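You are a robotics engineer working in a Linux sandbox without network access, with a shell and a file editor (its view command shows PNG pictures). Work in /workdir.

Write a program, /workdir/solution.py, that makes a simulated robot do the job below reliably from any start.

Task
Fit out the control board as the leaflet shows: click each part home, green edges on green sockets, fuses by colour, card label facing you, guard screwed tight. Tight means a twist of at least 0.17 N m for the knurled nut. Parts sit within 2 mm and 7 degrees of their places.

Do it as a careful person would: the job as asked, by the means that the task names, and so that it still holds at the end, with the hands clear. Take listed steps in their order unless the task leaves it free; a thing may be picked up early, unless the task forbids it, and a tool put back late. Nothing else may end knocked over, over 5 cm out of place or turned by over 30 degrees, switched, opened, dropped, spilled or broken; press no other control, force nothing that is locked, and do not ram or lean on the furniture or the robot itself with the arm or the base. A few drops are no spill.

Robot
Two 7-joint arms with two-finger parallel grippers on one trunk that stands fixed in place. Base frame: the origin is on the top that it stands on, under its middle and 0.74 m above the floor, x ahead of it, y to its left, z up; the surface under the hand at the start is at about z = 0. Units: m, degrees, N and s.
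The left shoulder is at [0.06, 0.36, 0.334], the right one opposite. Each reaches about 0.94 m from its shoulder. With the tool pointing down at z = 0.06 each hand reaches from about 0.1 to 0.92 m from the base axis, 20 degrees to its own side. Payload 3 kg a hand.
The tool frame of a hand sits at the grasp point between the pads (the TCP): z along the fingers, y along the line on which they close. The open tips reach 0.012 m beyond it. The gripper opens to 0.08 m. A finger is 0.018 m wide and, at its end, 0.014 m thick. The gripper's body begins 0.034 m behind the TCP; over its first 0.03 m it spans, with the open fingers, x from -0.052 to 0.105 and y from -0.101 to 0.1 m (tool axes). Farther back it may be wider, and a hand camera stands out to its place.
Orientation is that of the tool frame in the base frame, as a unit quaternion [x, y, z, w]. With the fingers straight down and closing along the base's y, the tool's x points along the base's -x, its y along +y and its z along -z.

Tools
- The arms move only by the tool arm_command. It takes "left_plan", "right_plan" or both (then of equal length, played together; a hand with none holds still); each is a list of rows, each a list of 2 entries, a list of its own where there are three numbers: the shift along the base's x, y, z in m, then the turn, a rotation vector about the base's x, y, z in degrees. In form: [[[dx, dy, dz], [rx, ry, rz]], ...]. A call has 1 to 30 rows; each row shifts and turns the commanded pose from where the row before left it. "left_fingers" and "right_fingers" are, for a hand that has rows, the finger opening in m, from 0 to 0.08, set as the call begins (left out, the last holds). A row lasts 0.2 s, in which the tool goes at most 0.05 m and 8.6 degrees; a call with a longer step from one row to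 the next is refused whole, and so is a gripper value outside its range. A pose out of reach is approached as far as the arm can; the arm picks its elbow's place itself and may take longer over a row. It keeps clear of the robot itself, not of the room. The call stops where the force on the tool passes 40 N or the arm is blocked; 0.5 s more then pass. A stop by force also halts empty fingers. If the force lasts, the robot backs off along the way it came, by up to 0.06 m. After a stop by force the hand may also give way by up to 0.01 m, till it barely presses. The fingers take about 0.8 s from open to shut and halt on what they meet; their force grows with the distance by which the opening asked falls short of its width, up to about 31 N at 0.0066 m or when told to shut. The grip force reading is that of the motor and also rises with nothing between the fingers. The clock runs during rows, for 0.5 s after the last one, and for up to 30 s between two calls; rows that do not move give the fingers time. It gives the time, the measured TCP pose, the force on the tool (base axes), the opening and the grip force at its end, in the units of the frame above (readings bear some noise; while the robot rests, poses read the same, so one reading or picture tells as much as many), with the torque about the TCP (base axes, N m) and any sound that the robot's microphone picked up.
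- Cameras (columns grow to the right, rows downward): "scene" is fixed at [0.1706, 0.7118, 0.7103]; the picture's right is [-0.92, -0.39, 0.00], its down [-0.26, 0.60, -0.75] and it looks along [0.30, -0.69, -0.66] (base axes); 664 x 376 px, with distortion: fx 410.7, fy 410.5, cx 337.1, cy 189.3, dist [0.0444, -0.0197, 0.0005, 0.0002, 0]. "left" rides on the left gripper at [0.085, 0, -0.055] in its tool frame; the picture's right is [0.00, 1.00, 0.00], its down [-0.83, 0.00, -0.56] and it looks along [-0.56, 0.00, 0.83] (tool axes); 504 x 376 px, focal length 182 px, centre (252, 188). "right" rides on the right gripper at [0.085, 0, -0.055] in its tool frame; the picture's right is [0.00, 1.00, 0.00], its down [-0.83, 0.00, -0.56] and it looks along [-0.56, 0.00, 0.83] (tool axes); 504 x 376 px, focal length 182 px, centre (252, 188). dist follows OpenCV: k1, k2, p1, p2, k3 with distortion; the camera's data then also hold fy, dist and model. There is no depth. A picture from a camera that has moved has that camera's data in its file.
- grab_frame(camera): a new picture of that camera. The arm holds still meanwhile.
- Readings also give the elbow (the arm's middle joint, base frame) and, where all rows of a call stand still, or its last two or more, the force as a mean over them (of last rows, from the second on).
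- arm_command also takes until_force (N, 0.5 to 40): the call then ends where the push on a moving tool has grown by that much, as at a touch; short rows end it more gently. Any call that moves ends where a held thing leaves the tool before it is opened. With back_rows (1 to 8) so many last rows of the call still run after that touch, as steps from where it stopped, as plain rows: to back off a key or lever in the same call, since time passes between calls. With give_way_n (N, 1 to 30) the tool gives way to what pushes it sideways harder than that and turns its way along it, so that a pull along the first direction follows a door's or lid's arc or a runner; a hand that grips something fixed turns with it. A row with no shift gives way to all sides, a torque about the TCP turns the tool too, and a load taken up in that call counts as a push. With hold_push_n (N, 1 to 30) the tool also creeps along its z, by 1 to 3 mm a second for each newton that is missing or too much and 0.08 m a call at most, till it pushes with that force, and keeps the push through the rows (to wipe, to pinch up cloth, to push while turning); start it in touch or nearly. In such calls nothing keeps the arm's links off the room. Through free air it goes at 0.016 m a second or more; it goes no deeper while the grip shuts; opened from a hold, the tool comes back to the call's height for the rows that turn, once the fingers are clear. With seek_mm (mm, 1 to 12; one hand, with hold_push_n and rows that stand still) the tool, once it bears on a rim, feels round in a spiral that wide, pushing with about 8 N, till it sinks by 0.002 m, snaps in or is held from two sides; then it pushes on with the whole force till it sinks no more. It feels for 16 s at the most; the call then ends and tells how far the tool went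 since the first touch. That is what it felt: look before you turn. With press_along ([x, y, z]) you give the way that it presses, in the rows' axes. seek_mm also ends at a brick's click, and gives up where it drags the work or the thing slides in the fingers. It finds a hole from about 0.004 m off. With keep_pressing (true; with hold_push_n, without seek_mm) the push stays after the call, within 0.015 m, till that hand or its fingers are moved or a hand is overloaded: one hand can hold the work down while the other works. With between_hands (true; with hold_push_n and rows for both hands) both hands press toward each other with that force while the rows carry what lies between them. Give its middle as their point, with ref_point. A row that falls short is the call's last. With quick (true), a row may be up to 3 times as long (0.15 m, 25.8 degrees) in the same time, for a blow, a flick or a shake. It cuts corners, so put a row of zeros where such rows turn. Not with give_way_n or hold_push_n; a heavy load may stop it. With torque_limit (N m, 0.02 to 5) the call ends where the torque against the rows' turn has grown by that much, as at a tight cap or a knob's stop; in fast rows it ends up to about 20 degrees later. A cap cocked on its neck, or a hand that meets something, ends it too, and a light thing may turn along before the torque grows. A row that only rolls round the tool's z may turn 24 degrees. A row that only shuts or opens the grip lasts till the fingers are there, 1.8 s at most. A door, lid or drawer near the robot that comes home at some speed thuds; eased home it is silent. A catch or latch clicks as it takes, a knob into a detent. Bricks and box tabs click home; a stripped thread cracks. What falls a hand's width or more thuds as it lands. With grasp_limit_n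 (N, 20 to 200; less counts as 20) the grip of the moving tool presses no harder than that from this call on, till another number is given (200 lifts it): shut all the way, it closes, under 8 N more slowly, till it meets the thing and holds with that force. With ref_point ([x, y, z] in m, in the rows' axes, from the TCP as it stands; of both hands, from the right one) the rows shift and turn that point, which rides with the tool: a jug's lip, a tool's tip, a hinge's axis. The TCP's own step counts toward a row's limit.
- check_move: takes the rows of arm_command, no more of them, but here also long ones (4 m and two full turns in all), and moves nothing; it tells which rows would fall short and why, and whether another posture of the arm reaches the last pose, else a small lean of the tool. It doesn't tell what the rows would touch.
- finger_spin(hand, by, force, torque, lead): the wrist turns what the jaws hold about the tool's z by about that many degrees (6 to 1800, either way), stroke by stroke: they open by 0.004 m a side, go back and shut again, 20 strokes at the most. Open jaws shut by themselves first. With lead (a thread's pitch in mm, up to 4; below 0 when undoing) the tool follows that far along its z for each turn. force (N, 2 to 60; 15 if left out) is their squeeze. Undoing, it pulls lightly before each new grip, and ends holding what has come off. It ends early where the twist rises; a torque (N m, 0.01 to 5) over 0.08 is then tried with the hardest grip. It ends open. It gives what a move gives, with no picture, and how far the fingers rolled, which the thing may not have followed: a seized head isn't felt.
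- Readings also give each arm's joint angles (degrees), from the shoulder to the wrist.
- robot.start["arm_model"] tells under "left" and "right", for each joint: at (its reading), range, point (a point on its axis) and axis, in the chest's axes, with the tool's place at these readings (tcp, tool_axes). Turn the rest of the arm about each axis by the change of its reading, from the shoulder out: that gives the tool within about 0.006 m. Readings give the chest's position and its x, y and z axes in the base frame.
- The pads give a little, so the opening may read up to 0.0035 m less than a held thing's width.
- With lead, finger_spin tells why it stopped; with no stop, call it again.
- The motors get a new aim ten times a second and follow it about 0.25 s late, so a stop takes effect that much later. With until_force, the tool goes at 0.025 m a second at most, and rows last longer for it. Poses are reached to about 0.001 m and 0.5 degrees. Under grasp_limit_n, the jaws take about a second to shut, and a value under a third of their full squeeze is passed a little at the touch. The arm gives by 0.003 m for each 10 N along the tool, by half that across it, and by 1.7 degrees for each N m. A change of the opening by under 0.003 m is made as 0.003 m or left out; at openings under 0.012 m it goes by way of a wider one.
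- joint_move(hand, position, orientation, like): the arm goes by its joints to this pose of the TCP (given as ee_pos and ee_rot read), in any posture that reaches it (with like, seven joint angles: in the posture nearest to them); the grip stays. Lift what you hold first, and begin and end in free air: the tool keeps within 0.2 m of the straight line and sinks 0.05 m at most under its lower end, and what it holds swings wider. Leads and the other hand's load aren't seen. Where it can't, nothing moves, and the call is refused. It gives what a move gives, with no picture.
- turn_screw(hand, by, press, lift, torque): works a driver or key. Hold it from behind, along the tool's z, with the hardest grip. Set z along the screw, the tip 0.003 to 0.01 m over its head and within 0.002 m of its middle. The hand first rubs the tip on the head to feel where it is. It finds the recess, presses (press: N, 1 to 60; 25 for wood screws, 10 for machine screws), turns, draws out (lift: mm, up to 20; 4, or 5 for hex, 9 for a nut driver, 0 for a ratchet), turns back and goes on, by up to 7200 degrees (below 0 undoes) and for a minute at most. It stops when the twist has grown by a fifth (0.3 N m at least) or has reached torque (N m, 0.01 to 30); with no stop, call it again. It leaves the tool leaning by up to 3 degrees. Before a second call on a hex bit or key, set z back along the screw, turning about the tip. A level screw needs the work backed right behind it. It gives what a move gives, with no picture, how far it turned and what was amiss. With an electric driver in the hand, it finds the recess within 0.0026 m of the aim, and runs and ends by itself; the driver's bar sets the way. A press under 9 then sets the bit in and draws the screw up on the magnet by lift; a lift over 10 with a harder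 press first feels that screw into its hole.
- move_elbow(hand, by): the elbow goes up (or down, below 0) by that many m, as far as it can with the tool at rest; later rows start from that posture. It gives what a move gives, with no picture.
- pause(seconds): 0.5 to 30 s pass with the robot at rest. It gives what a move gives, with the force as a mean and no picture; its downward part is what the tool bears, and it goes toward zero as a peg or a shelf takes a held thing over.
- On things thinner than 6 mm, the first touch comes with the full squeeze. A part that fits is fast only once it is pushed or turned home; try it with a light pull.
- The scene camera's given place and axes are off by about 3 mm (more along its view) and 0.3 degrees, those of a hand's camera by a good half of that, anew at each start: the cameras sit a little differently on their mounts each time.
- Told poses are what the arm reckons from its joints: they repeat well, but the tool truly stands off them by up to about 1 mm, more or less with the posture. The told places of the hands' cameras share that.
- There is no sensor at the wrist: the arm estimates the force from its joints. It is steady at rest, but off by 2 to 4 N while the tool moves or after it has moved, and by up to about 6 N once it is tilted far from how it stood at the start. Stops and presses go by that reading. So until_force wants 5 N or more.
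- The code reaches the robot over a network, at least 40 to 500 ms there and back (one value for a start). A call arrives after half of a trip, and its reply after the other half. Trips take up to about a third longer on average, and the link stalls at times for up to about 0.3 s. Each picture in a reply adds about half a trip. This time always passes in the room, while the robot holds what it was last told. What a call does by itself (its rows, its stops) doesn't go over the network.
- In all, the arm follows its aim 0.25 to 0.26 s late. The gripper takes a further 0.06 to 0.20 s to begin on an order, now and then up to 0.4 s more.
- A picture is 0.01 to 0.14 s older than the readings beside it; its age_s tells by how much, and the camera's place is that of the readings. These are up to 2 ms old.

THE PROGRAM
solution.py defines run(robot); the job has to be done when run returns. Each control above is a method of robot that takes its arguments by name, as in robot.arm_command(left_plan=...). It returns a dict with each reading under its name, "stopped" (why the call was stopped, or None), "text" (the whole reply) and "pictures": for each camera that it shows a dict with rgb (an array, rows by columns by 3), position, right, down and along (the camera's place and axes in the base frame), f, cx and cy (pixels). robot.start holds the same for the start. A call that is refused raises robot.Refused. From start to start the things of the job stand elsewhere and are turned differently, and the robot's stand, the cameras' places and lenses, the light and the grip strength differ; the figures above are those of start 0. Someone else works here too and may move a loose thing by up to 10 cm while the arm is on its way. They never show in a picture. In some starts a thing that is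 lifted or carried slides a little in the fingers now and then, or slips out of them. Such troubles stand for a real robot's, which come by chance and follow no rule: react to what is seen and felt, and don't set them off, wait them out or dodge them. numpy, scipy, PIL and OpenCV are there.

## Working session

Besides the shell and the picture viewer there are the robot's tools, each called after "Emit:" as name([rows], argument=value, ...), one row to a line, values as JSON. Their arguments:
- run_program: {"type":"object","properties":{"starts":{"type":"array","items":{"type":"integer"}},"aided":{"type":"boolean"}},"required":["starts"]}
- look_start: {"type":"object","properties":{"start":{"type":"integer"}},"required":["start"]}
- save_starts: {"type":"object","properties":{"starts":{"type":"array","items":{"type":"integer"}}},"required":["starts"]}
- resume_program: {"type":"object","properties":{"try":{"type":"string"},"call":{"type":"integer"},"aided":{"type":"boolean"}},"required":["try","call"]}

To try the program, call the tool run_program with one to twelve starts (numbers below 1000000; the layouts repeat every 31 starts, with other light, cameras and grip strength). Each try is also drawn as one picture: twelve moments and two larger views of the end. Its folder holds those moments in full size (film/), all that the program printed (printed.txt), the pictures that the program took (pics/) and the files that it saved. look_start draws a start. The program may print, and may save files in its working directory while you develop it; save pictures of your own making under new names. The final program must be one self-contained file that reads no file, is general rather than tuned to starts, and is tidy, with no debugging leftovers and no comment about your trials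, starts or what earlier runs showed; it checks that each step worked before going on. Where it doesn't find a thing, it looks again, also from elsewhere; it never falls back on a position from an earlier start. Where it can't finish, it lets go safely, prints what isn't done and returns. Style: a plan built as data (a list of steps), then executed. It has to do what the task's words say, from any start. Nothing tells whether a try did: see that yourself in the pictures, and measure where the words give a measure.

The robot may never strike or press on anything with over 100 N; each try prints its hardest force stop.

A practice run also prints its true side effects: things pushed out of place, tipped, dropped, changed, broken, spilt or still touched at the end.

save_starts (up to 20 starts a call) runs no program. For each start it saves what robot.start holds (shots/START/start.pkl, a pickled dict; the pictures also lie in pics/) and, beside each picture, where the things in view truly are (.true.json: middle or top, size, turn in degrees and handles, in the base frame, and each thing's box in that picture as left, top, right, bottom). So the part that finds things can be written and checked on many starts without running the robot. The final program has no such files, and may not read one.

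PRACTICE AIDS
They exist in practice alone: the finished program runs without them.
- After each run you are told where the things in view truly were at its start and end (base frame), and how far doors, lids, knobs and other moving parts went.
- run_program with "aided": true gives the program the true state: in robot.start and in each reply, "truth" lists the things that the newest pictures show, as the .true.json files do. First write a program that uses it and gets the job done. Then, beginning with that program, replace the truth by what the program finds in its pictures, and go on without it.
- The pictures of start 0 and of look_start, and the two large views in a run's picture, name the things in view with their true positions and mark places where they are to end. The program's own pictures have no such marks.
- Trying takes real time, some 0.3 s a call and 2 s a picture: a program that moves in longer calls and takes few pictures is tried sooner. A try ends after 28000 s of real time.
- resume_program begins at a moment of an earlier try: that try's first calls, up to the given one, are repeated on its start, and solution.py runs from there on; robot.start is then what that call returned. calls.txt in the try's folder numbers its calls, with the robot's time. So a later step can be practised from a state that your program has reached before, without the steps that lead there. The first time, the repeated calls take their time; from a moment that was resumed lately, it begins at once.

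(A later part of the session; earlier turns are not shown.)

```bash
cd /workdir && wc -l src/* && cat build.sh && cat src/i_work.py
```

```text
    96 src/a_math.py
   253 src/b_render.py
    51 src/c_space.py
   237 src/d_models.py
   345 src/e_seeing.py
   194 src/f_table.py
   348 src/g_arms.py
   311 src/h_planning.py
   413 src/i_work.py
  2248 total
#!/bin/sh
# build.sh [extra files]: src + extras -> solution.py
cd /workdir; cat src/[a-z]_*.py "$@" > solution.py; (cd tmp && python -c "import runpy; runpy.run_path('../solution.py')['run']") && wc -l solution.py; python -m pyflakes solution.py 2>/dev/null | head


# ---------------------------------------------------------------- the work

LOOKOUTS = [                    # camera places (x, y to the hand's own side, z), for a first and for a further look
    [(0.40, 0.42, 0.38), (0.40, 0.15, 0.38), (0.26, 0.15, 0.27), (0.27, 0.42, 0.27)],
    [(0.44, 0.28, 0.39), (0.33, 0.28, 0.25), (0.33, 0.06, 0.25), (0.22, 0.20, 0.23)]]
TRIES = 8
PITCH = 1 * MM                  # of the studs' thread
TWIST = 0.2                     # N m: a little more than a tight nut has to bear


def lookout(hand, x, y, z):
    """The tool's pose in which the hand's camera looks straight down from that place."""
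    axes = Ry(34.2) @ DOWN
    return Pose((x, y * SIDES[hand], z) - axes @ CAMERA.p, axes)


class Fitter:
    """Carries out the steps with both arms."""

    def __init__(self, robot):
        readings = dict(robot.start)
        self.arms = {hand: Arm(robot, readings, hand) for hand in SIDES}
        self.table = Table()
        self.planner = Planner(self.table)
        self.looks = 0          # how many sets of lookouts the present knowledge comes from

    # getting about

    def go_to(self, arm, posture):
        """Swings the arm to the posture by a clear route, and tells whether it got there."""
        blocks = self.table.blocks() + TABLE_TOP + self.arms[OTHER[arm.hand]].blocks()
        way = route(arm.hand, arm.joints, posture, arm.balls(), blocks)
        for station in way:
            before = arm.joints
            if not arm.swing(station):
                arm.swing(before)
                return False
        return bool(way)

    def travel(self, arm, goal, fingers=None, then=()):
        """Takes the hand through free air to the goal, in a posture in which it can go on through the poses."""
        chain = easy_chain(arm.hand, [goal, *then])
        if fingers is not None:
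            arm.open_to(fingers)
        if chain is not None and not self.go_to(arm, chain[0]):
            self.go_to(arm, easiest(postures(arm.hand, lookout(arm.hand, *LOOKOUTS[0][0]))))
            self.go_to(arm, chain[0])
        if not arm.is_at(goal) or (then and not arm.can_follow(then)):
            self.planner.bar(arm.hand, goal)
            raise Unreachable(f'the {arm.hand} hand does not get to {np.round(goal.p, 2)}')

    def rest(self, arm):
        if not arm.is_at(rest_pose(arm.hand), 0.02):
            self.travel(arm, rest_pose(arm.hand))

    # looking

    def survey(self, wanted):
        """Looks the table over from above; when called again at once, from further places too."""
        views = []
        self.looks = min(self.looks + 1, len(LOOKOUTS))
        for arm in sorted(self.arms.values(), key=lambda arm: arm.is_at(rest_pose(arm.hand), 0.02)):
            pictures = []
            for place in itertools.chain(*LOOKOUTS[:self.looks]):
                with contextlib.suppress(Unreachable):
                    self.travel(arm, lookout(arm.hand, *place), 0.08)
                    pictures.append(arm.picture())
            if len(pictures) > 2:
                arm.mount, arm.white = mount_shift(pictures), table_colour(pictures)
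            views += [hand_view(picture, arm.opening, arm.mount, arm.white) for picture in pictures]
            self.rest(arm)
        self.table.survey(views, wanted)
        self.planner.known.clear()

    def look_again(self, arm, thing):
        seen = self.table.seen_again(arm.look(), thing)
        if not seen:
            raise Lost(f'the {thing.kind.name} is no longer where it was')
        self.table.loose[self.table.loose.index(thing)] = seen
        return seen

    # taking, passing and putting down

    def fetch(self, step):
        """Gets a part of the step's kind into a hand that can seat it, and gives that arm."""
        for _ in range(10):
            way = self.planner.best_way(step)
            if not way:
                self.planner.barred.clear()
                raise Lost(f'no {step.kind.name} is found within reach')
            arm = self.arms[way.hand]
            self.rest(self.arms[OTHER[arm.hand]])
            if way.drag is not None:
                self.drag(arm, way.thing.pose @ way.grasp.pose, way.drag)
                raise Lost(f'the {step.kind.name} had to be dragged out of a tight spot')
            if not self.take(arm, way.thing, way.grasp):
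                continue
            if not way.in_place:
                lifted = arm.pose.raised(LIFT)
                arm.follow(line(arm.pose, lifted, 0.005) + line(lifted, lifted.backed(HOVER), 0.015))
            if way.aside:
                self.put_down(arm, way.aside)
            else:
                return self.pass_on(arm, way) if way.meeting else arm
        raise Setback(f'the {step.kind.name} does not come to hand')

    def take(self, arm, thing, grasp):
        """Takes hold of the thing, unless the hand doesn't get there or a closer look shows it lying otherwise."""
        hover, *onward = approach(thing.pose @ grasp.pose)
        try:
            self.travel(arm, hover, grasp.opening, onward)
        except Unreachable:
            return False
        seen = self.look_again(arm, thing)
        if norm(seen.middle - thing.middle) > 0.006 or norm(turn_between(seen.pose.R, thing.pose.R)) > 10:
            return False
        grasp = self.planner.eased(seen, grasp) or grasp
        tool = seen.pose @ grasp.pose
        arm.open_to(grasp.opening)
        arm.follow(line(arm.pose, tool.backed(0.04), 0.012) + line(tool.backed(0.04), tool.backed(0.025)))
        if not (self.reach_in(arm, tool, seen) and arm.pinch(grasp)):
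            self.planner.misses += 1
            self.planner.bar(arm.hand, tool)
            arm.move_to(tool.backed(HOVER))
            raise Lost(f'the {arm.hand} hand did not get hold of the {thing.kind.name}')
        self.planner.misses = 0
        self.table.loose.remove(seen)
        arm.hold(seen.kind, grasp, seen.pose.R)
        return True

    def reach_in(self, arm, tool, thing):
        """Lowers the open fingers round the thing, down to its support if that is close. Tells if they got there."""
        tips = carried(hand_balls(round(arm.opening / MM)), [tool])
        if clearances(tips, self.table.blocks(thing) + TABLE_TOP)[0] > 1.2 * MM:
            arm.feel_to(tool)
        elif not (arm.feel_to(tool.raised(0.002)) or arm.feel_to(tool.raised(-0.0045))):
            arm.move_to(tool)
        return arm.is_at(tool)

    def drag(self, arm, tool, shift):
        self.travel(arm, tool.raised(LIFT), 0, [tool, tool.shifted(shift)])
        self.planner.bar(arm.hand, tool)
        self.planner.misses = 0
        arm.feel_to(tool.raised(-0.008))
        arm.shift(shift, 0.002, hold_push_n=6, press_along=[0, 0, -1], give_way_n=15)
        arm.shift(Z * LIFT - unit(shift) * 2 * MM)

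    def put_down(self, arm, pose):
        """Sets the load down at the pose; again and at a slant, if the jaws then find it hanging on a pad."""
        tool = pose @ arm.load.pose.inverse()
        self.travel(arm, tool.backed(HOVER).raised(LIFT), then=[tool.raised(LIFT), tool])
        self.table.loose.append(Thing(arm.load.kind, arm.load.kind.settled(pose)))
        for slant in (0, -10, 10, -15, 15, -10, 10):
            slanted = tool @ Pose(R=Ry(slant))
            arm.move_to(slanted.raised(0.025), 0.015)
            arm.feel_to(slanted.raised(-0.004))
            arm.release(SPARE)
            arm.move_to(tool.backed(0.04), 0.015)
            if not arm.pinch(arm.grasp):
                break
        arm.move_to(tool.backed(HOVER))

    def pass_on(self, giver, way):
        """Holds the load out for the other hand to take, and gives that arm."""
        taker, second = self.arms[OTHER[giver.hand]], way.second
        if giver.load.kind is CARD and giver.load.pose.R[2, 1] < 0:
            self.check_label(taker, giver)
        offered = way.meeting @ way.grasp.pose
        self.travel(giver, offered, then=[offered.backed(HOVER)])
        giver.inspect_load(giver.look())
        tool = giver.held.pose @ second.pose
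        self.travel(taker, tool.backed(0.045), second.opening, [tool])
        try:
            seen = giver.seen_from(taker.look(), giver.load)
            tool = Pose(seen.middle - giver.held.middle) @ tool
            taker.move_to(tool.backed(0.018), 0.012)
            if not (taker.feel_to(tool) or taker.is_at(tool, 0.0015)):
                taker.feel_to(tool)
            if not (taker.is_at(tool, 0.0025) and taker.pinch(second)):
                self.planner.bar(taker.hand, tool)
                raise Setback(f'the {taker.hand} hand did not get hold of the {seen.kind.name}')
        except Setback:
            taker.move_to(tool.backed(HOVER), 0.015)
            raise
        taker.hold(seen.kind, second, UPRIGHT)
        giver.release(SPARE)
        giver.move_to(giver.pose.backed(HOVER), 0.015)
        self.rest(giver)
        return taker

    def check_label(self, looker, holder):
        """Shows the other hand a card that has lain on its label, which alone tells its ends apart."""
        _, shown = self.planner.meeting(holder.hand, holder.grasp, LABEL_VIEW)
        if not shown:
            raise Setback("the card's label can't be seen")
        self.travel(holder, shown @ holder.grasp.pose)
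        self.travel(looker, shown @ LABEL_VIEW.pose, LABEL_VIEW.width)
        view = looker.look()
        self.rest(looker)
        swapped = Thing(CARD, holder.load.pose @ END_FOR_END)
        if mark_fit(view, holder.seen_from(view, swapped)) > mark_fit(view, holder.seen_from(view, holder.load)):
            holder.load = swapped
            raise Setback('the card is held by the wrong end')

    # seating

    def aim(self, arm, step):
        """Hovers over the step's place, looks at it and at the load, and gives the tool's pose with the part home."""
        effort, seat = self.planner.seating(arm.hand, arm.load.pose, arm.grasp.width, step)
        if effort == NEVER:
            raise Setback(f'the {arm.hand} hand does not reach the place')
        home = self.table.board.pose @ seat @ arm.load.pose.inverse()
        self.travel(arm, home.raised(step.rim + 0.02), then=[home])
        view = arm.look()
        seated = joined(*[thing.mesh for thing in self.table.seated])
        hidden = View(view.image, view.p, view.R, view.f, view.centre, view.blocker + arm.held.mesh + seated)
        board = refined([hidden], self.table.board, (3, 3, 1.5, 1), (1.6, 1.0, 0.6, 0.6), 2)
        arm.inspect_load(view, board.mesh + seated)
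        if is_turned_about([view], arm.held, 15):
            raise Setback(f'the {step.kind.name} is held the wrong way round')
        return board.pose @ seat @ arm.load.pose.inverse()

    def lower(self, arm, home, step):
        """Lowers the load until it bears on something, and tells how far it then is above home."""
        above = home.raised(step.rim + 0.005)
        if arm.pose.p[2] < above.p[2]:
            arm.shift(Z * (above.p[2] - arm.pose.p[2]), 0.005)
        arm.move_to(above, 0.008)
        if arm.feel_to(home.raised(-0.003)):
            arm.bear_down(6)
        return arm.pose.p[2] - home.p[2]

    def gauge(self, arm, step):
        """Like aim, whose picture leaves open how far off the load is along the line of sight: setting it on the rim tells."""
        home = self.aim(arm, step)
        self.lower(arm, (home @ arm.load.pose).turned(Rz(step.skew)) @ arm.load.pose.inverse(), step)
        touched = arm.pose.p[2] - step.rim
        if abs(touched - home.p[2]) > 0.002:
            arm.shift(Z * 0.01, 0.005)
            home = self.aim(arm, step)
        sight = home.R @ (CAMERA.p - arm.load.pose.p)
        return home.shifted(sight * np.clip(touched - home.p[2], -0.004, 0.004) / sight[2])

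    def leave(self, arm, step):
        """Lets go of the seated load and lifts the hand off."""
        self.table.seated.append(Thing(step.kind, self.table.board.pose @ step.seat))
        arm.release(0.008)
        arm.shift(Z * 0.05, 0.015)

    def click_home(self, arm, step):
        arm.clicked = False
        for radius in (1.2, 2.5, 3.5):
            home = self.gauge(arm, step)
            if self.lower(arm, home, step) > step.rim - MM:
                arm.bear_down(10, seek_mm=radius)
            if arm.pose.p[2] - home.p[2] < step.rim - MM and self.press(arm, home):
                return self.leave(arm, step)
            arm.shift(Z * 0.02, 0.005)
        raise Setback(f'the {step.kind.name} does not click home')

    def press(self, arm, home):
        """Presses straight down, harder and harder, until the load has clicked and bears firmly, and then eases off."""
        start, given = arm.force, np.zeros(3)
        for _ in range(14):
            if arm.force[2] > (13 if arm.clicked else 32) or arm.pose.p[2] < home.p[2] - 0.007:
                break
            shift = np.r_[(arm.force - start)[:2] * 0.1, max((arm.force[2] - 35) * 0.3, -2)] * MM
            given += shift
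            if arm.play([[shift.tolist(), STILL[1]], STILL]):
                return arm.clicked
        if arm.force[2] > 6:
            arm.shift(np.r_[-given[:2], (arm.force[2] - 3) * 0.3 * MM], 0.005)
        return arm.clicked

    def lay_on(self, arm, step):
        for _ in range(3):
            home = self.aim(arm, step)
            if self.lower(arm, home, step) > 0.004:
                arm.bear_down(8, seek_mm=3.5)
            if arm.pose.p[2] - home.p[2] < 0.003:
                return self.leave(arm, step)
            arm.shift(Z * 0.02, 0.005)
        raise Setback(f'the {step.kind.name} does not go down over the posts')

    def screw_on(self, arm, step):
        """Starts the nut on its stud and runs it down until it is tight."""
        _, start, sweep = self.planner.stroke(arm.hand, step)
        for _ in range(3):
            if self.table.is_at_place(arm.held, step):
                seat = Pose(np.r_[arm.held.pose.p[:2], step.seat.p[2]])
                arm.bear_down(6)
            else:
                home = self.gauge(arm, step)
                seat = home @ arm.load.pose
                self.lower(arm, home, step)
            if self.start_thread(arm, sweep):
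                break
            arm.shift(Z * 0.02, 0.005)
        else:
            raise Setback('the nut does not take on its stud')
        arm.load = None
        try:
            self.run_down(arm, Pose(seat.p + Z * arm.grasp.pose.p[2], start), step.rim, sweep)
        finally:
            arm.release(SPARE)
            arm.shift(Z * 0.05, 0.015)
        self.table.seated.append(Thing(NUT, seat))

    def start_thread(self, arm, sweep):
        """Turns the held nut about its own axis, and tells whether it then withstands a light pull."""
        nut, grip = arm.held.pose, arm.load.pose.inverse()
        arm.follow([nut.turned(Rz(-turn)).raised(-PITCH * turn / 360) @ grip for turn in np.arange(7.5, sweep + 1, 7.5)])
        before = arm.pose
        arm.shift(Z * 0.005, 0.002)
        holds = arm.pose.p[2] - before.p[2] < 1.5 * MM
        if holds:
            arm.shift(Z * -0.004)
        return holds

    def run_down(self, arm, low, height, sweep):
        """Turns the nut down its stud, and on until it resists at once twice running. Then the pads slip on it."""
        sink, firm = PITCH * sweep / 360, []
        for above in np.arange(height - sink, 0, -sink):
            self.grip_again(arm, low.raised(above))
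            arm.roll(-sweep, min(sink, above))
        while firm[-2:] != [True, True]:
            if len(firm) == 16:
                raise Lost('the nut does not get tight')
            self.grip_again(arm, low)
            firm.append(bool(arm.roll(-sweep, torque_limit=TWIST)) and arm.rolled_from(low) < 45)
        for _ in range(5):
            self.grip_again(arm, low)
            arm.roll(-min(sweep, 135))

    def grip_again(self, arm, tool):
        arm.release(SPARE)
        arm.roll(arm.rolled_from(tool), -1.5 * MM)
        arm.move_to(tool)
        arm.set_fingers(0)

    # the whole job

    def get_rid(self, arm):
        """Puts the load down on a free spot, or else on whatever is below it."""
        for _ in range(4):
            with contextlib.suppress(Unreachable):
                return self.put_down(arm, self.planner.spare_pose(arm))
        arm.feel_to(arm.pose.raised(-arm.pose.p[2]))
        arm.release(SPARE)
        arm.shift(Z * HOVER, 0.015)
        raise Lost(f'the {arm.hand} hand has set its load down where it was')

    def recover(self):
        """Puts down whatever is held, and takes both hands out of the way."""
        for arm in sorted(self.arms.values(), key=lambda arm: bool(arm.load)):
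            try:
                if arm.load:
                    self.get_rid(arm)
            except Lost as setback:
                print(setback)
                self.looks = 0
            with contextlib.suppress(Unreachable):
                self.rest(arm)

    def carry_out(self, step, wanted):
        """Does one step, with fresh looks and further tries where it goes wrong, and tells whether it is done."""
        look = not self.looks
        for _ in range(TRIES):
            try:
                if look:
                    self.survey(wanted)
                step.action(self, self.fetch(step), step)
                return True
            except Setback as setback:
                print(f'{step.name}: {setback}')
                self.recover()
                look = isinstance(setback, Lost) or not self.looks
        return False


@dataclass
class Step:
    name: str
    kind: Kind
    seat: Pose          # the part's place in the board's frame
    rim: float          # how far above that it first meets the board
    action: callable
    skew: float = 20    # the turn with which it can't go in


ACROSS = Rz(-90)        # green edges toward the green sockets, and the card's label toward the robot
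PLAN = [
    *[Step(f'driver {name}', DRIVER, at(0, y, 17.1, ACROSS), 6 * MM, Fitter.click_home)
      for name, y in zip(('E1', 'E0', 'Z', 'Y', 'X'), DRIVER_YS)],
    Step('blue fuse', BLUE_FUSE, at(FRONT_X, BLUE_Y, 16.6, ACROSS), 6.4 * MM, Fitter.click_home),
    Step('yellow fuse', YELLOW_FUSE, at(FRONT_X, YELLOW_Y, 16.6, ACROSS), 6.4 * MM, Fitter.click_home),
    Step('wireless module', MODULE, at(FRONT_X, MODULE_Y, 17.1, ACROSS), 6 * MM, Fitter.click_home),
    Step('memory card', CARD, at(FRONT_X, CARD_Y, 14.9, ACROSS), 13.7 * MM, Fitter.click_home),
    Step('guard', GUARD, at(0, 0, 46, ACROSS), 16 * MM, Fitter.lay_on),
    *[Step(f'{name} nut', NUT, at(0, y, 56), 6 * MM, Fitter.screw_on, 0) for name, y in (('right', -POST_Y), ('left', POST_Y))]]


def run(robot):
    fitter = Fitter(robot)
    for arm in fitter.arms.values():
        arm.shift((min(0.5 - arm.pose.p[0], 0), 0, max(0.36 - arm.pose.p[2], 0)), 0.03)
    for done, step in enumerate(PLAN):
        if not fitter.carry_out(step, [later.kind for later in PLAN[done:]]):
            print('Not done:', ', '.join(later.name for later in PLAN[done:]))
            break
    fitter.recover()
```

```bash
cd /workdir && cat src/a_math.py src/b_render.py src/c_space.py
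```

```text
"""Fits out the control board: drivers, fuses, wireless module, memory card, guard and nuts."""
import contextlib
import functools
import heapq
import itertools
import re
from dataclasses import dataclass, field, replace

import cv2
import numpy as np
from scipy.spatial.transform import Rotation

MM = 0.001


# ---------------------------------------------------------------- frames

def _rotation(i, j, degrees):
    a = np.radians(np.asarray(degrees, float))
    R = np.zeros(a.shape + (3, 3))
    R[..., 3 - i - j, 3 - i - j] = 1
    R[..., i, i] = R[..., j, j] = np.cos(a)
    R[..., j, i] = np.sin(a)
    R[..., i, j] = -np.sin(a)
    return R


def Rx(degrees):
    return _rotation(1, 2, degrees)


def Ry(degrees):
    return _rotation(2, 0, degrees)


def Rz(degrees):
    return _rotation(0, 1, degrees)


def turn_between(R0, R1):
    """The rotation vector, in degrees and base axes, that takes R0 to R1."""
    return Rotation.from_matrix(R1 @ R0.T).as_rotvec(degrees=True)


def turn_by(vector):
    return Rotation.from_rotvec(vector, degrees=True).as_matrix()


def heading(R):
    """The direction of the first axis, seen from above."""
    return np.degrees(np.arctan2(R[1, 0], R[0, 0]))


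def norm(vector):
    return float(np.linalg.norm(vector))


def unit(vector):
    return vector / (norm(vector) + 1e-12)


class Pose:
    """A rigid frame: position p in metres and axes R."""

    def __init__(self, p=(0, 0, 0), R=np.eye(3)):
        self.p = np.array(p, float)
        self.R = np.array(R, float)

    def __matmul__(self, other):
        if isinstance(other, Pose):
            return Pose(self.p + self.R @ other.p, self.R @ other.R)
        return np.asarray(other) @ self.R.T + self.p

    def inverse(self):
        return Pose(-self.R.T @ self.p, self.R.T)

    def shifted(self, shift):
        return Pose(self.p + shift, self.R)

    def raised(self, by):
        return self.shifted((0, 0, by))

    def backed(self, by):
        return self.shifted(-by * self.R[:, 2])

    def turned(self, R):
        return Pose(self.p, R @ self.R)


def at(x, y, z, R=np.eye(3)):
    """A pose whose position is given in millimetres."""
    return Pose(np.array([x, y, z]) * MM, R)


X, Y, Z = UPRIGHT = np.eye(3)
DOWN = np.diag([-1.0, 1.0, -1.0])       # the tool pointing down, its camera toward the robot


# ---------------------------------------------------------------- meshes and model fitting

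COLOURS = {                                   # as seen on a top face, over the table's own colour
    'table': (1.0, 1.0, 1.0), 'red': (1.05, 0.25, 0.27), 'black': (0.25, 0.23, 0.22), 'green': (0.40, 0.98, 0.42),
    'blue': (0.42, 0.60, 1.28), 'yellow': (1.55, 1.45, 0.48), 'brass': (1.18, 0.95, 0.40), 'white': (1.5, 1.5, 1.5),
    'steel': (1.3, 1.33, 1.4), 'teal': (0.15, 0.80, 0.75), 'navy': (0.62, 0.64, 0.95), 'slot': (0.3, 0.25, 0.2),
    'pad': (0.4, 0.4, 0.4), 'label': (1.6, 1.6, 1.6), 'pin': (1.45, 1.30, 0.75), 'mirror': (0.9, 0.3, 0.18),
    'mint': (0.75, 1.25, 0.75)}
MATERIALS = list(COLOURS)
FACINGS = np.vstack([np.eye(3), -np.eye(3)])


class Mesh:
    """Convex quads, each with a label for its material and for the way it faces."""

    def __init__(self, quads, labels):
        self.quads, self.labels = quads, labels

    def __add__(self, other):
        return Mesh(np.vstack([self.quads, other.quads]), np.r_[self.labels, other.labels])

    def placed(self, pose):
        return Mesh(pose @ self.quads, self.labels)

    @property
    def normals(self):
        q = self.quads
        n = np.cross(q[:, 2] - q[:, 0], q[:, 3] - q[:, 1])
        return n / np.linalg.norm(n, axis=1, keepdims=True)


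NOTHING = Mesh(np.zeros((0, 4, 3)), np.zeros(0, int))


def joined(*meshes):
    return sum(meshes, NOTHING)


def faces(material, quads):
    mesh = Mesh(np.array(quads, float) * MM, None)
    mesh.labels = 6 * MATERIALS.index(material) + np.argmax(mesh.normals @ FACINGS.T + 1e-6 * np.arange(6), axis=1)
    return mesh


def walls(outline, z0, z1):
    return [[(*a, z0), (*b, z0), (*b, z1), (*a, z1)] for a, b in zip(outline, np.roll(outline, -1, 0))]


def rectangle(x, y, long_x, long_y):
    return np.array([[-1, -1], [1, -1], [1, 1], [-1, 1]]) * [long_x / 2, long_y / 2] + [x, y]


def circle(x, y, diameter, sides=12):
    a = np.arange(sides) * 2 * np.pi / sides
    return np.stack([np.cos(a), np.sin(a)], 1) * diameter / 2 + [x, y]


def box(material, x, y, long_x, long_y, z0, z1):
    outline = rectangle(x, y, long_x, long_y)
    lids = [[(*c, z1) for c in outline], [(*c, z0) for c in outline[::-1]]]
    return faces(material, walls(outline, z0, z1) + lids)


def tube(material, outer, inner, z0, z1, lining=None):
    """A prism with a hole through it."""
    rings = list(zip(outer, np.roll(outer, -1, 0), np.roll(inner, -1, 0), inner))
    lids = [[(*c, z1) for c in ring] for ring in rings] + [[(*c, z0) for c in ring[::-1]] for ring in rings]
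    return faces(material, walls(outer, z0, z1) + lids) + faces(lining or material, walls(inner[::-1], z0, z1))


def rod(material, x, y, diameter, z0, z1, sides=8):
    outline = circle(x, y, diameter, sides)
    top = [[(*c, z1) for c in outline[[0, i, i + 1, i + 2]]] for i in range(1, sides - 2, 2)]
    return faces(material, walls(outline, z0, z1) + top)


class View:
    """A picture, over the table's own colour, with its camera and whatever stands in its way."""

    def __init__(self, image, p, R, f, centre, blocker=NOTHING):
        self.image, self.p, self.R, self.f, self.centre = image, p, R, f, np.asarray(centre, float)
        self.size = np.array(image.shape[1::-1])
        self.whole = np.zeros(2, int), self.size
        self.blocker = blocker

    def project(self, points):
        c = (points - self.p) @ self.R.T
        return self.centre + self.f * c[..., :2] / np.maximum(c[..., 2:], 1e-3)

    def point_at(self, pixels, z):
        """Where the rays through these pixels meet the level z."""
        xy = (np.asarray(pixels) - self.centre) / self.f
        rays = np.concatenate([xy, np.ones_like(xy[..., :1])], -1) @ self.R
        return self.p + rays * (z - self.p[2]) / np.minimum(rays[..., 2:], -1e-3)

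    def window(self, mesh, margin):
        pixels = self.project(mesh.quads.reshape(-1, 3))
        low = np.clip(np.floor(pixels.min(0)) - margin, 0, self.size).astype(int)
        high = np.clip(np.ceil(pixels.max(0)) + margin, 0, self.size).astype(int)
        return low, high

    def crop(self, window):
        (u0, v0), (u1, v1) = window
        return self.image[v0:v1, u0:u1]

    def render(self, mesh, window, fine=1):
        """The label of the nearest face at each sample of the window; 0 where there is none."""
        low, high = window
        size = (high - low) * fine
        xs, ys = [((low[i] + (np.arange(size[i]) + 0.5) / fine - self.centre[i]) / self.f).astype(np.float32)
                  for i in (0, 1)]
        V = (mesh.quads - self.p) @ self.R.T
        normals = np.cross(V[:, 2] - V[:, 0], V[:, 3] - V[:, 1])
        offsets = (normals * V[:, 0]).sum(1) - 1e-18
        planes = np.concatenate([np.cross(np.roll(V, -1, 1), V), (normals / offsets[:, None])[:, None]], 1)
        planes = planes.astype(np.float32)
        pixels = (self.project(mesh.quads) - low) * fine
        first = np.clip(pixels.min(1), 0, size).astype(int)
        last = np.clip(pixels.max(1) + 1, 0, size).astype(int)
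        labels = np.zeros(size[::-1], np.int32)
        nearness = np.zeros(size[::-1], np.float32)
        for i in np.flatnonzero((offsets < 0) & (last > first).all(1)):
            rows, columns = slice(first[i, 1], last[i, 1]), slice(first[i, 0], last[i, 0])
            a = planes[i, :, :, None]
            t = (a[:, 0] * xs[columns])[:, None] + (a[:, 1] * ys[rows] + a[:, 2])[:, :, None]
            hit = (t[:4].min(0) >= 0) & (t[4] > nearness[rows, columns])
            np.copyto(nearness[rows, columns], t[4], where=hit)
            np.copyto(labels[rows, columns], mesh.labels[i], where=hit)
        return labels


def expected_colours(mesh):
    """The colour that each label should show, darker the less its faces look upward."""
    colours = np.repeat(np.array(list(COLOURS.values()), np.float32), 6, axis=0)
    shade = np.ones(len(colours), np.float32)
    shade[mesh.labels] = 0.55 + 0.45 * mesh.normals[:, 2].clip(-0.3)
    return colours * shade[:, None]


def blurred(image, sigma):
    return cv2.GaussianBlur(image, (0, 0), sigma) if sigma else image


def shrunk(image, fine):
    return cv2.resize(image, (image.shape[1] // fine, image.shape[0] // fine), interpolation=cv2.INTER_AREA)


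def grown(mask, pixels):
    kernel = cv2.getStructuringElement(cv2.MORPH_ELLIPSE, (2 * pixels + 1,) * 2)
    return cv2.dilate(mask.astype(np.uint8), kernel) > 0


OPPONENT = np.array([[0.35, 0.35, 0.35], [0.7, -0.7, 0], [0.4, 0.4, -0.8]], np.float32)
LENS_BLUR = 0.55


class Comparison:
    """One picture against a model and its surroundings, edge by edge, with the model's colours fitted to it."""

    def __init__(self, view, mesh, context, scale, fine):
        self.view, self.context, self.scale, self.fine = view, context, scale, fine
        self.window = view.window(mesh, int(4 + 3 * scale))
        self.usable = (self.window[1] - self.window[0]).min() > 4
        if self.usable:
            self.mask = grown(view.render(mesh, self.window) > 0, int(2 + 1.5 * scale))
            hidden = view.render(mesh + Mesh(view.blocker.quads, 0 * view.blocker.labels - 1), self.window) < 0
            self.mask &= ~grown(hidden, int(1 + scale))
            self.usable = self.mask.sum() > 30
        if self.usable:
            self.seen = self.edges(view.crop(self.window) @ OPPONENT.T, 0)
            self.misfit = self.fit_colours(mesh + context)

    def edges(self, image, lens=LENS_BLUR):
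        image = blurred(image, np.hypot(self.scale, lens))
        return (image - blurred(image, 2.0 + 1.5 * self.scale))[self.mask]

    def fit_colours(self, mesh):
        """Fits each label's colour, within reason, and returns what is left unexplained."""
        labels = self.view.render(mesh, self.window, self.fine)
        self.colours = expected_colours(mesh) @ OPPONENT.T
        behind = self.mask & (labels[::self.fine, ::self.fine] == 0)
        if behind.any():
            self.colours[0] = OPPONENT @ np.median(self.view.crop(self.window)[behind], 0)
        shown = np.flatnonzero(np.bincount(labels.ravel()))
        basis = np.stack([self.edges(shrunk((labels == k).astype(np.float32), self.fine)) for k in shown], 1)
        guess = basis @ self.colours[shown]
        prior = self.colours[shown] * np.clip((guess * self.seen).sum() / ((guess * guess).sum() + 1e-9), 0.5, 1.5)
        energy = (basis * basis).sum(0)
        stiffness = 0.15 * energy + 0.01 * energy.mean() + 1e-4
        self.weights = np.ones(len(basis), np.float32)
        for _ in range(2):
            weighted = basis.T * self.weights
            change = np.linalg.solve(weighted @ basis + np.diag(stiffness), weighted @ (self.seen - basis @ prior))
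            self.residual = self.seen - basis @ (prior + change)
            errors = (self.residual ** 2).sum(1)
            self.noise = errors.mean() + 1e-9
            self.weights = 1 / (1 + errors / (3 * self.noise))
        self.colours[shown] = prior + change
        return errors.sum() + stiffness @ (change ** 2).sum(1)

    def predicted(self, mesh):
        image = np.take(self.colours, self.view.render(mesh + self.context, self.window, self.fine), axis=0)
        return self.edges(shrunk(image, self.fine))


def fit_model(views, build, spread, steps, scales, fine=3, context=NOTHING):
    """Finds the offsets x at which the mesh build(x) lies on the pictures.

    spread tells how far each offset is expected to go, and steps moves it by about half a pixel.
    Returns x, and the share and the amount of the edges there that only the mesh explains."""
    x = np.zeros(len(spread))
    for scale in scales:
        compared = [Comparison(view, build(x), context, scale, min(fine, 2) if scale > 1 else fine) for view in views]
        compared = [c for c in compared if c.usable]
        if not compared:
            return x, 0.0, 0.0
        H = np.diag(1 / np.square(spread))
        g = -H @ x
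        nudged = [(build(x + step), build(x - step), 2 * step.sum()) for step in np.diag(steps)]
        for c in compared:
            J = np.stack([(c.predicted(ahead) - c.predicted(behind)).ravel() / span for ahead, behind, span in nudged])
            weighted = J * np.repeat(c.weights, 3) / (c.noise * 6 * (1 + scale ** 2))
            H, g = H + weighted @ J.T, g + weighted @ c.residual.ravel()
        change = np.linalg.solve(H, g)
        x = x + 1.2 * change / max(1, np.abs(change / steps).max() / (3 + 3 * scale))
    without = sum(c.fit_colours(context) for c in compared)
    amount = without - sum(c.misfit for c in compared)
    return x, amount / without, amount


def mount_shift(pictures):
    """How far a hand's camera sits off its told place, in its own axes, from where it sees the open pads."""
    grey = np.max([picture['rgb'].mean(2) for picture in pictures], 0).astype(np.float32)
    kernel = np.ones((21, 21), np.uint8)
    middles = []
    for left in (125, 299):
        patch = cv2.resize(grey[222:302, left:left + 80], None, fx=4, fy=4)
        dark = (patch < np.percentile(patch, [15, 50]).mean()).astype(np.uint8)
        _, blobs, stats, _ = cv2.connectedComponentsWithStats(cv2.morphologyEx(dark, cv2.MORPH_OPEN, kernel))
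        dark = (blobs == 1 + np.argmax(stats[1:, 4])).astype(np.uint8)
        rim = (2 * patch < cv2.erode(patch, kernel) + cv2.dilate(patch, kernel)) & (cv2.dilate(dark, kernel) > 0)
        rows, columns = np.nonzero(rim | (cv2.erode(dark, kernel[:13, :13]) > 0))
        middles.append([left + (columns.mean() + 0.5) / 4, 222 + (rows.mean() + 0.5) / 4])
    first = pictures[0]
    rays = (np.array(middles) - [first['cx'], first['cy']]) / first['f']
    seen = np.r_[rays.mean(0), 1] * PAD_SPAN / (rays[1, 0] - rays[0, 0])
    return np.clip(PAD_MIDDLE - seen, -6 * MM, 6 * MM)


PAD_SPAN = 90 * MM                                      # between the open pads' middles
PAD_MIDDLE = np.array([0.0, 38.1, 94.5]) * MM           # their mean place in the camera's axes


# ---------------------------------------------------------------- clearances

@dataclass
class Block:
    """A box, swollen round its z by radius: one without length and breadth is a cylinder."""
    pose: Pose
    half: np.ndarray
    radius: float = 0.0


def block(x, y, long_x, long_y, z0, z1, radius=0):
    return Block(at(x, y, (z0 + z1) / 2), np.array([long_x, long_y, z1 - z0]) * MM / 2, radius * MM)


def placed(blocks, pose):
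    return [Block(pose @ b.pose, b.half, b.radius) for b in blocks]


def balls_in(blocks):
    """Balls (x, y, z, radius) that fill the blocks."""
    balls = []
    for b in blocks:
        radius = np.clip(b.half.min() / 2, min(b.half.min(), 2.5 * MM), 16 * MM)
        lines = [np.linspace(-h, h, 1 + int(np.ceil(2 * h / max(1.5 * radius, 5 * MM)))) for h in b.half - radius]
        balls += [[*(b.pose @ np.array(point)), radius] for point in itertools.product(*lines)]
    return np.array(balls)


def carried(balls, poses):
    """The balls as they stand at each of the poses."""
    return np.array([np.c_[pose @ balls[:, :3], balls[:, 3]] for pose in poses])


def clearances(sets, blocks, far=0.03):
    """For each set of balls, its least distance from the blocks, up to far."""
    gaps = np.full(len(sets), far)
    low, high = (sets[..., :3] - sets[..., 3:]).min(1) - far, (sets[..., :3] + sets[..., 3:]).max(1) + far
    for b in blocks:
        reach = abs(b.pose.R) @ b.half + b.radius
        near = ((b.pose.p + reach > low) & (b.pose.p - reach < high)).all(1)
        if near.any():
            beyond = np.maximum(abs((sets[near, :, :3] - b.pose.p) @ b.pose.R) - b.half, 0)
            aside = np.maximum(np.hypot(beyond[..., 0], beyond[..., 1]) - b.radius, 0)
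            gaps[near] = np.minimum(gaps[near], (np.hypot(aside, beyond[..., 2]) - sets[near, :, 3]).min(1))
    return gaps


def gaps_to(points, blocks, far=0.03):
    return clearances(np.c_[points, np.zeros(len(points))][:, None], blocks, far)
```

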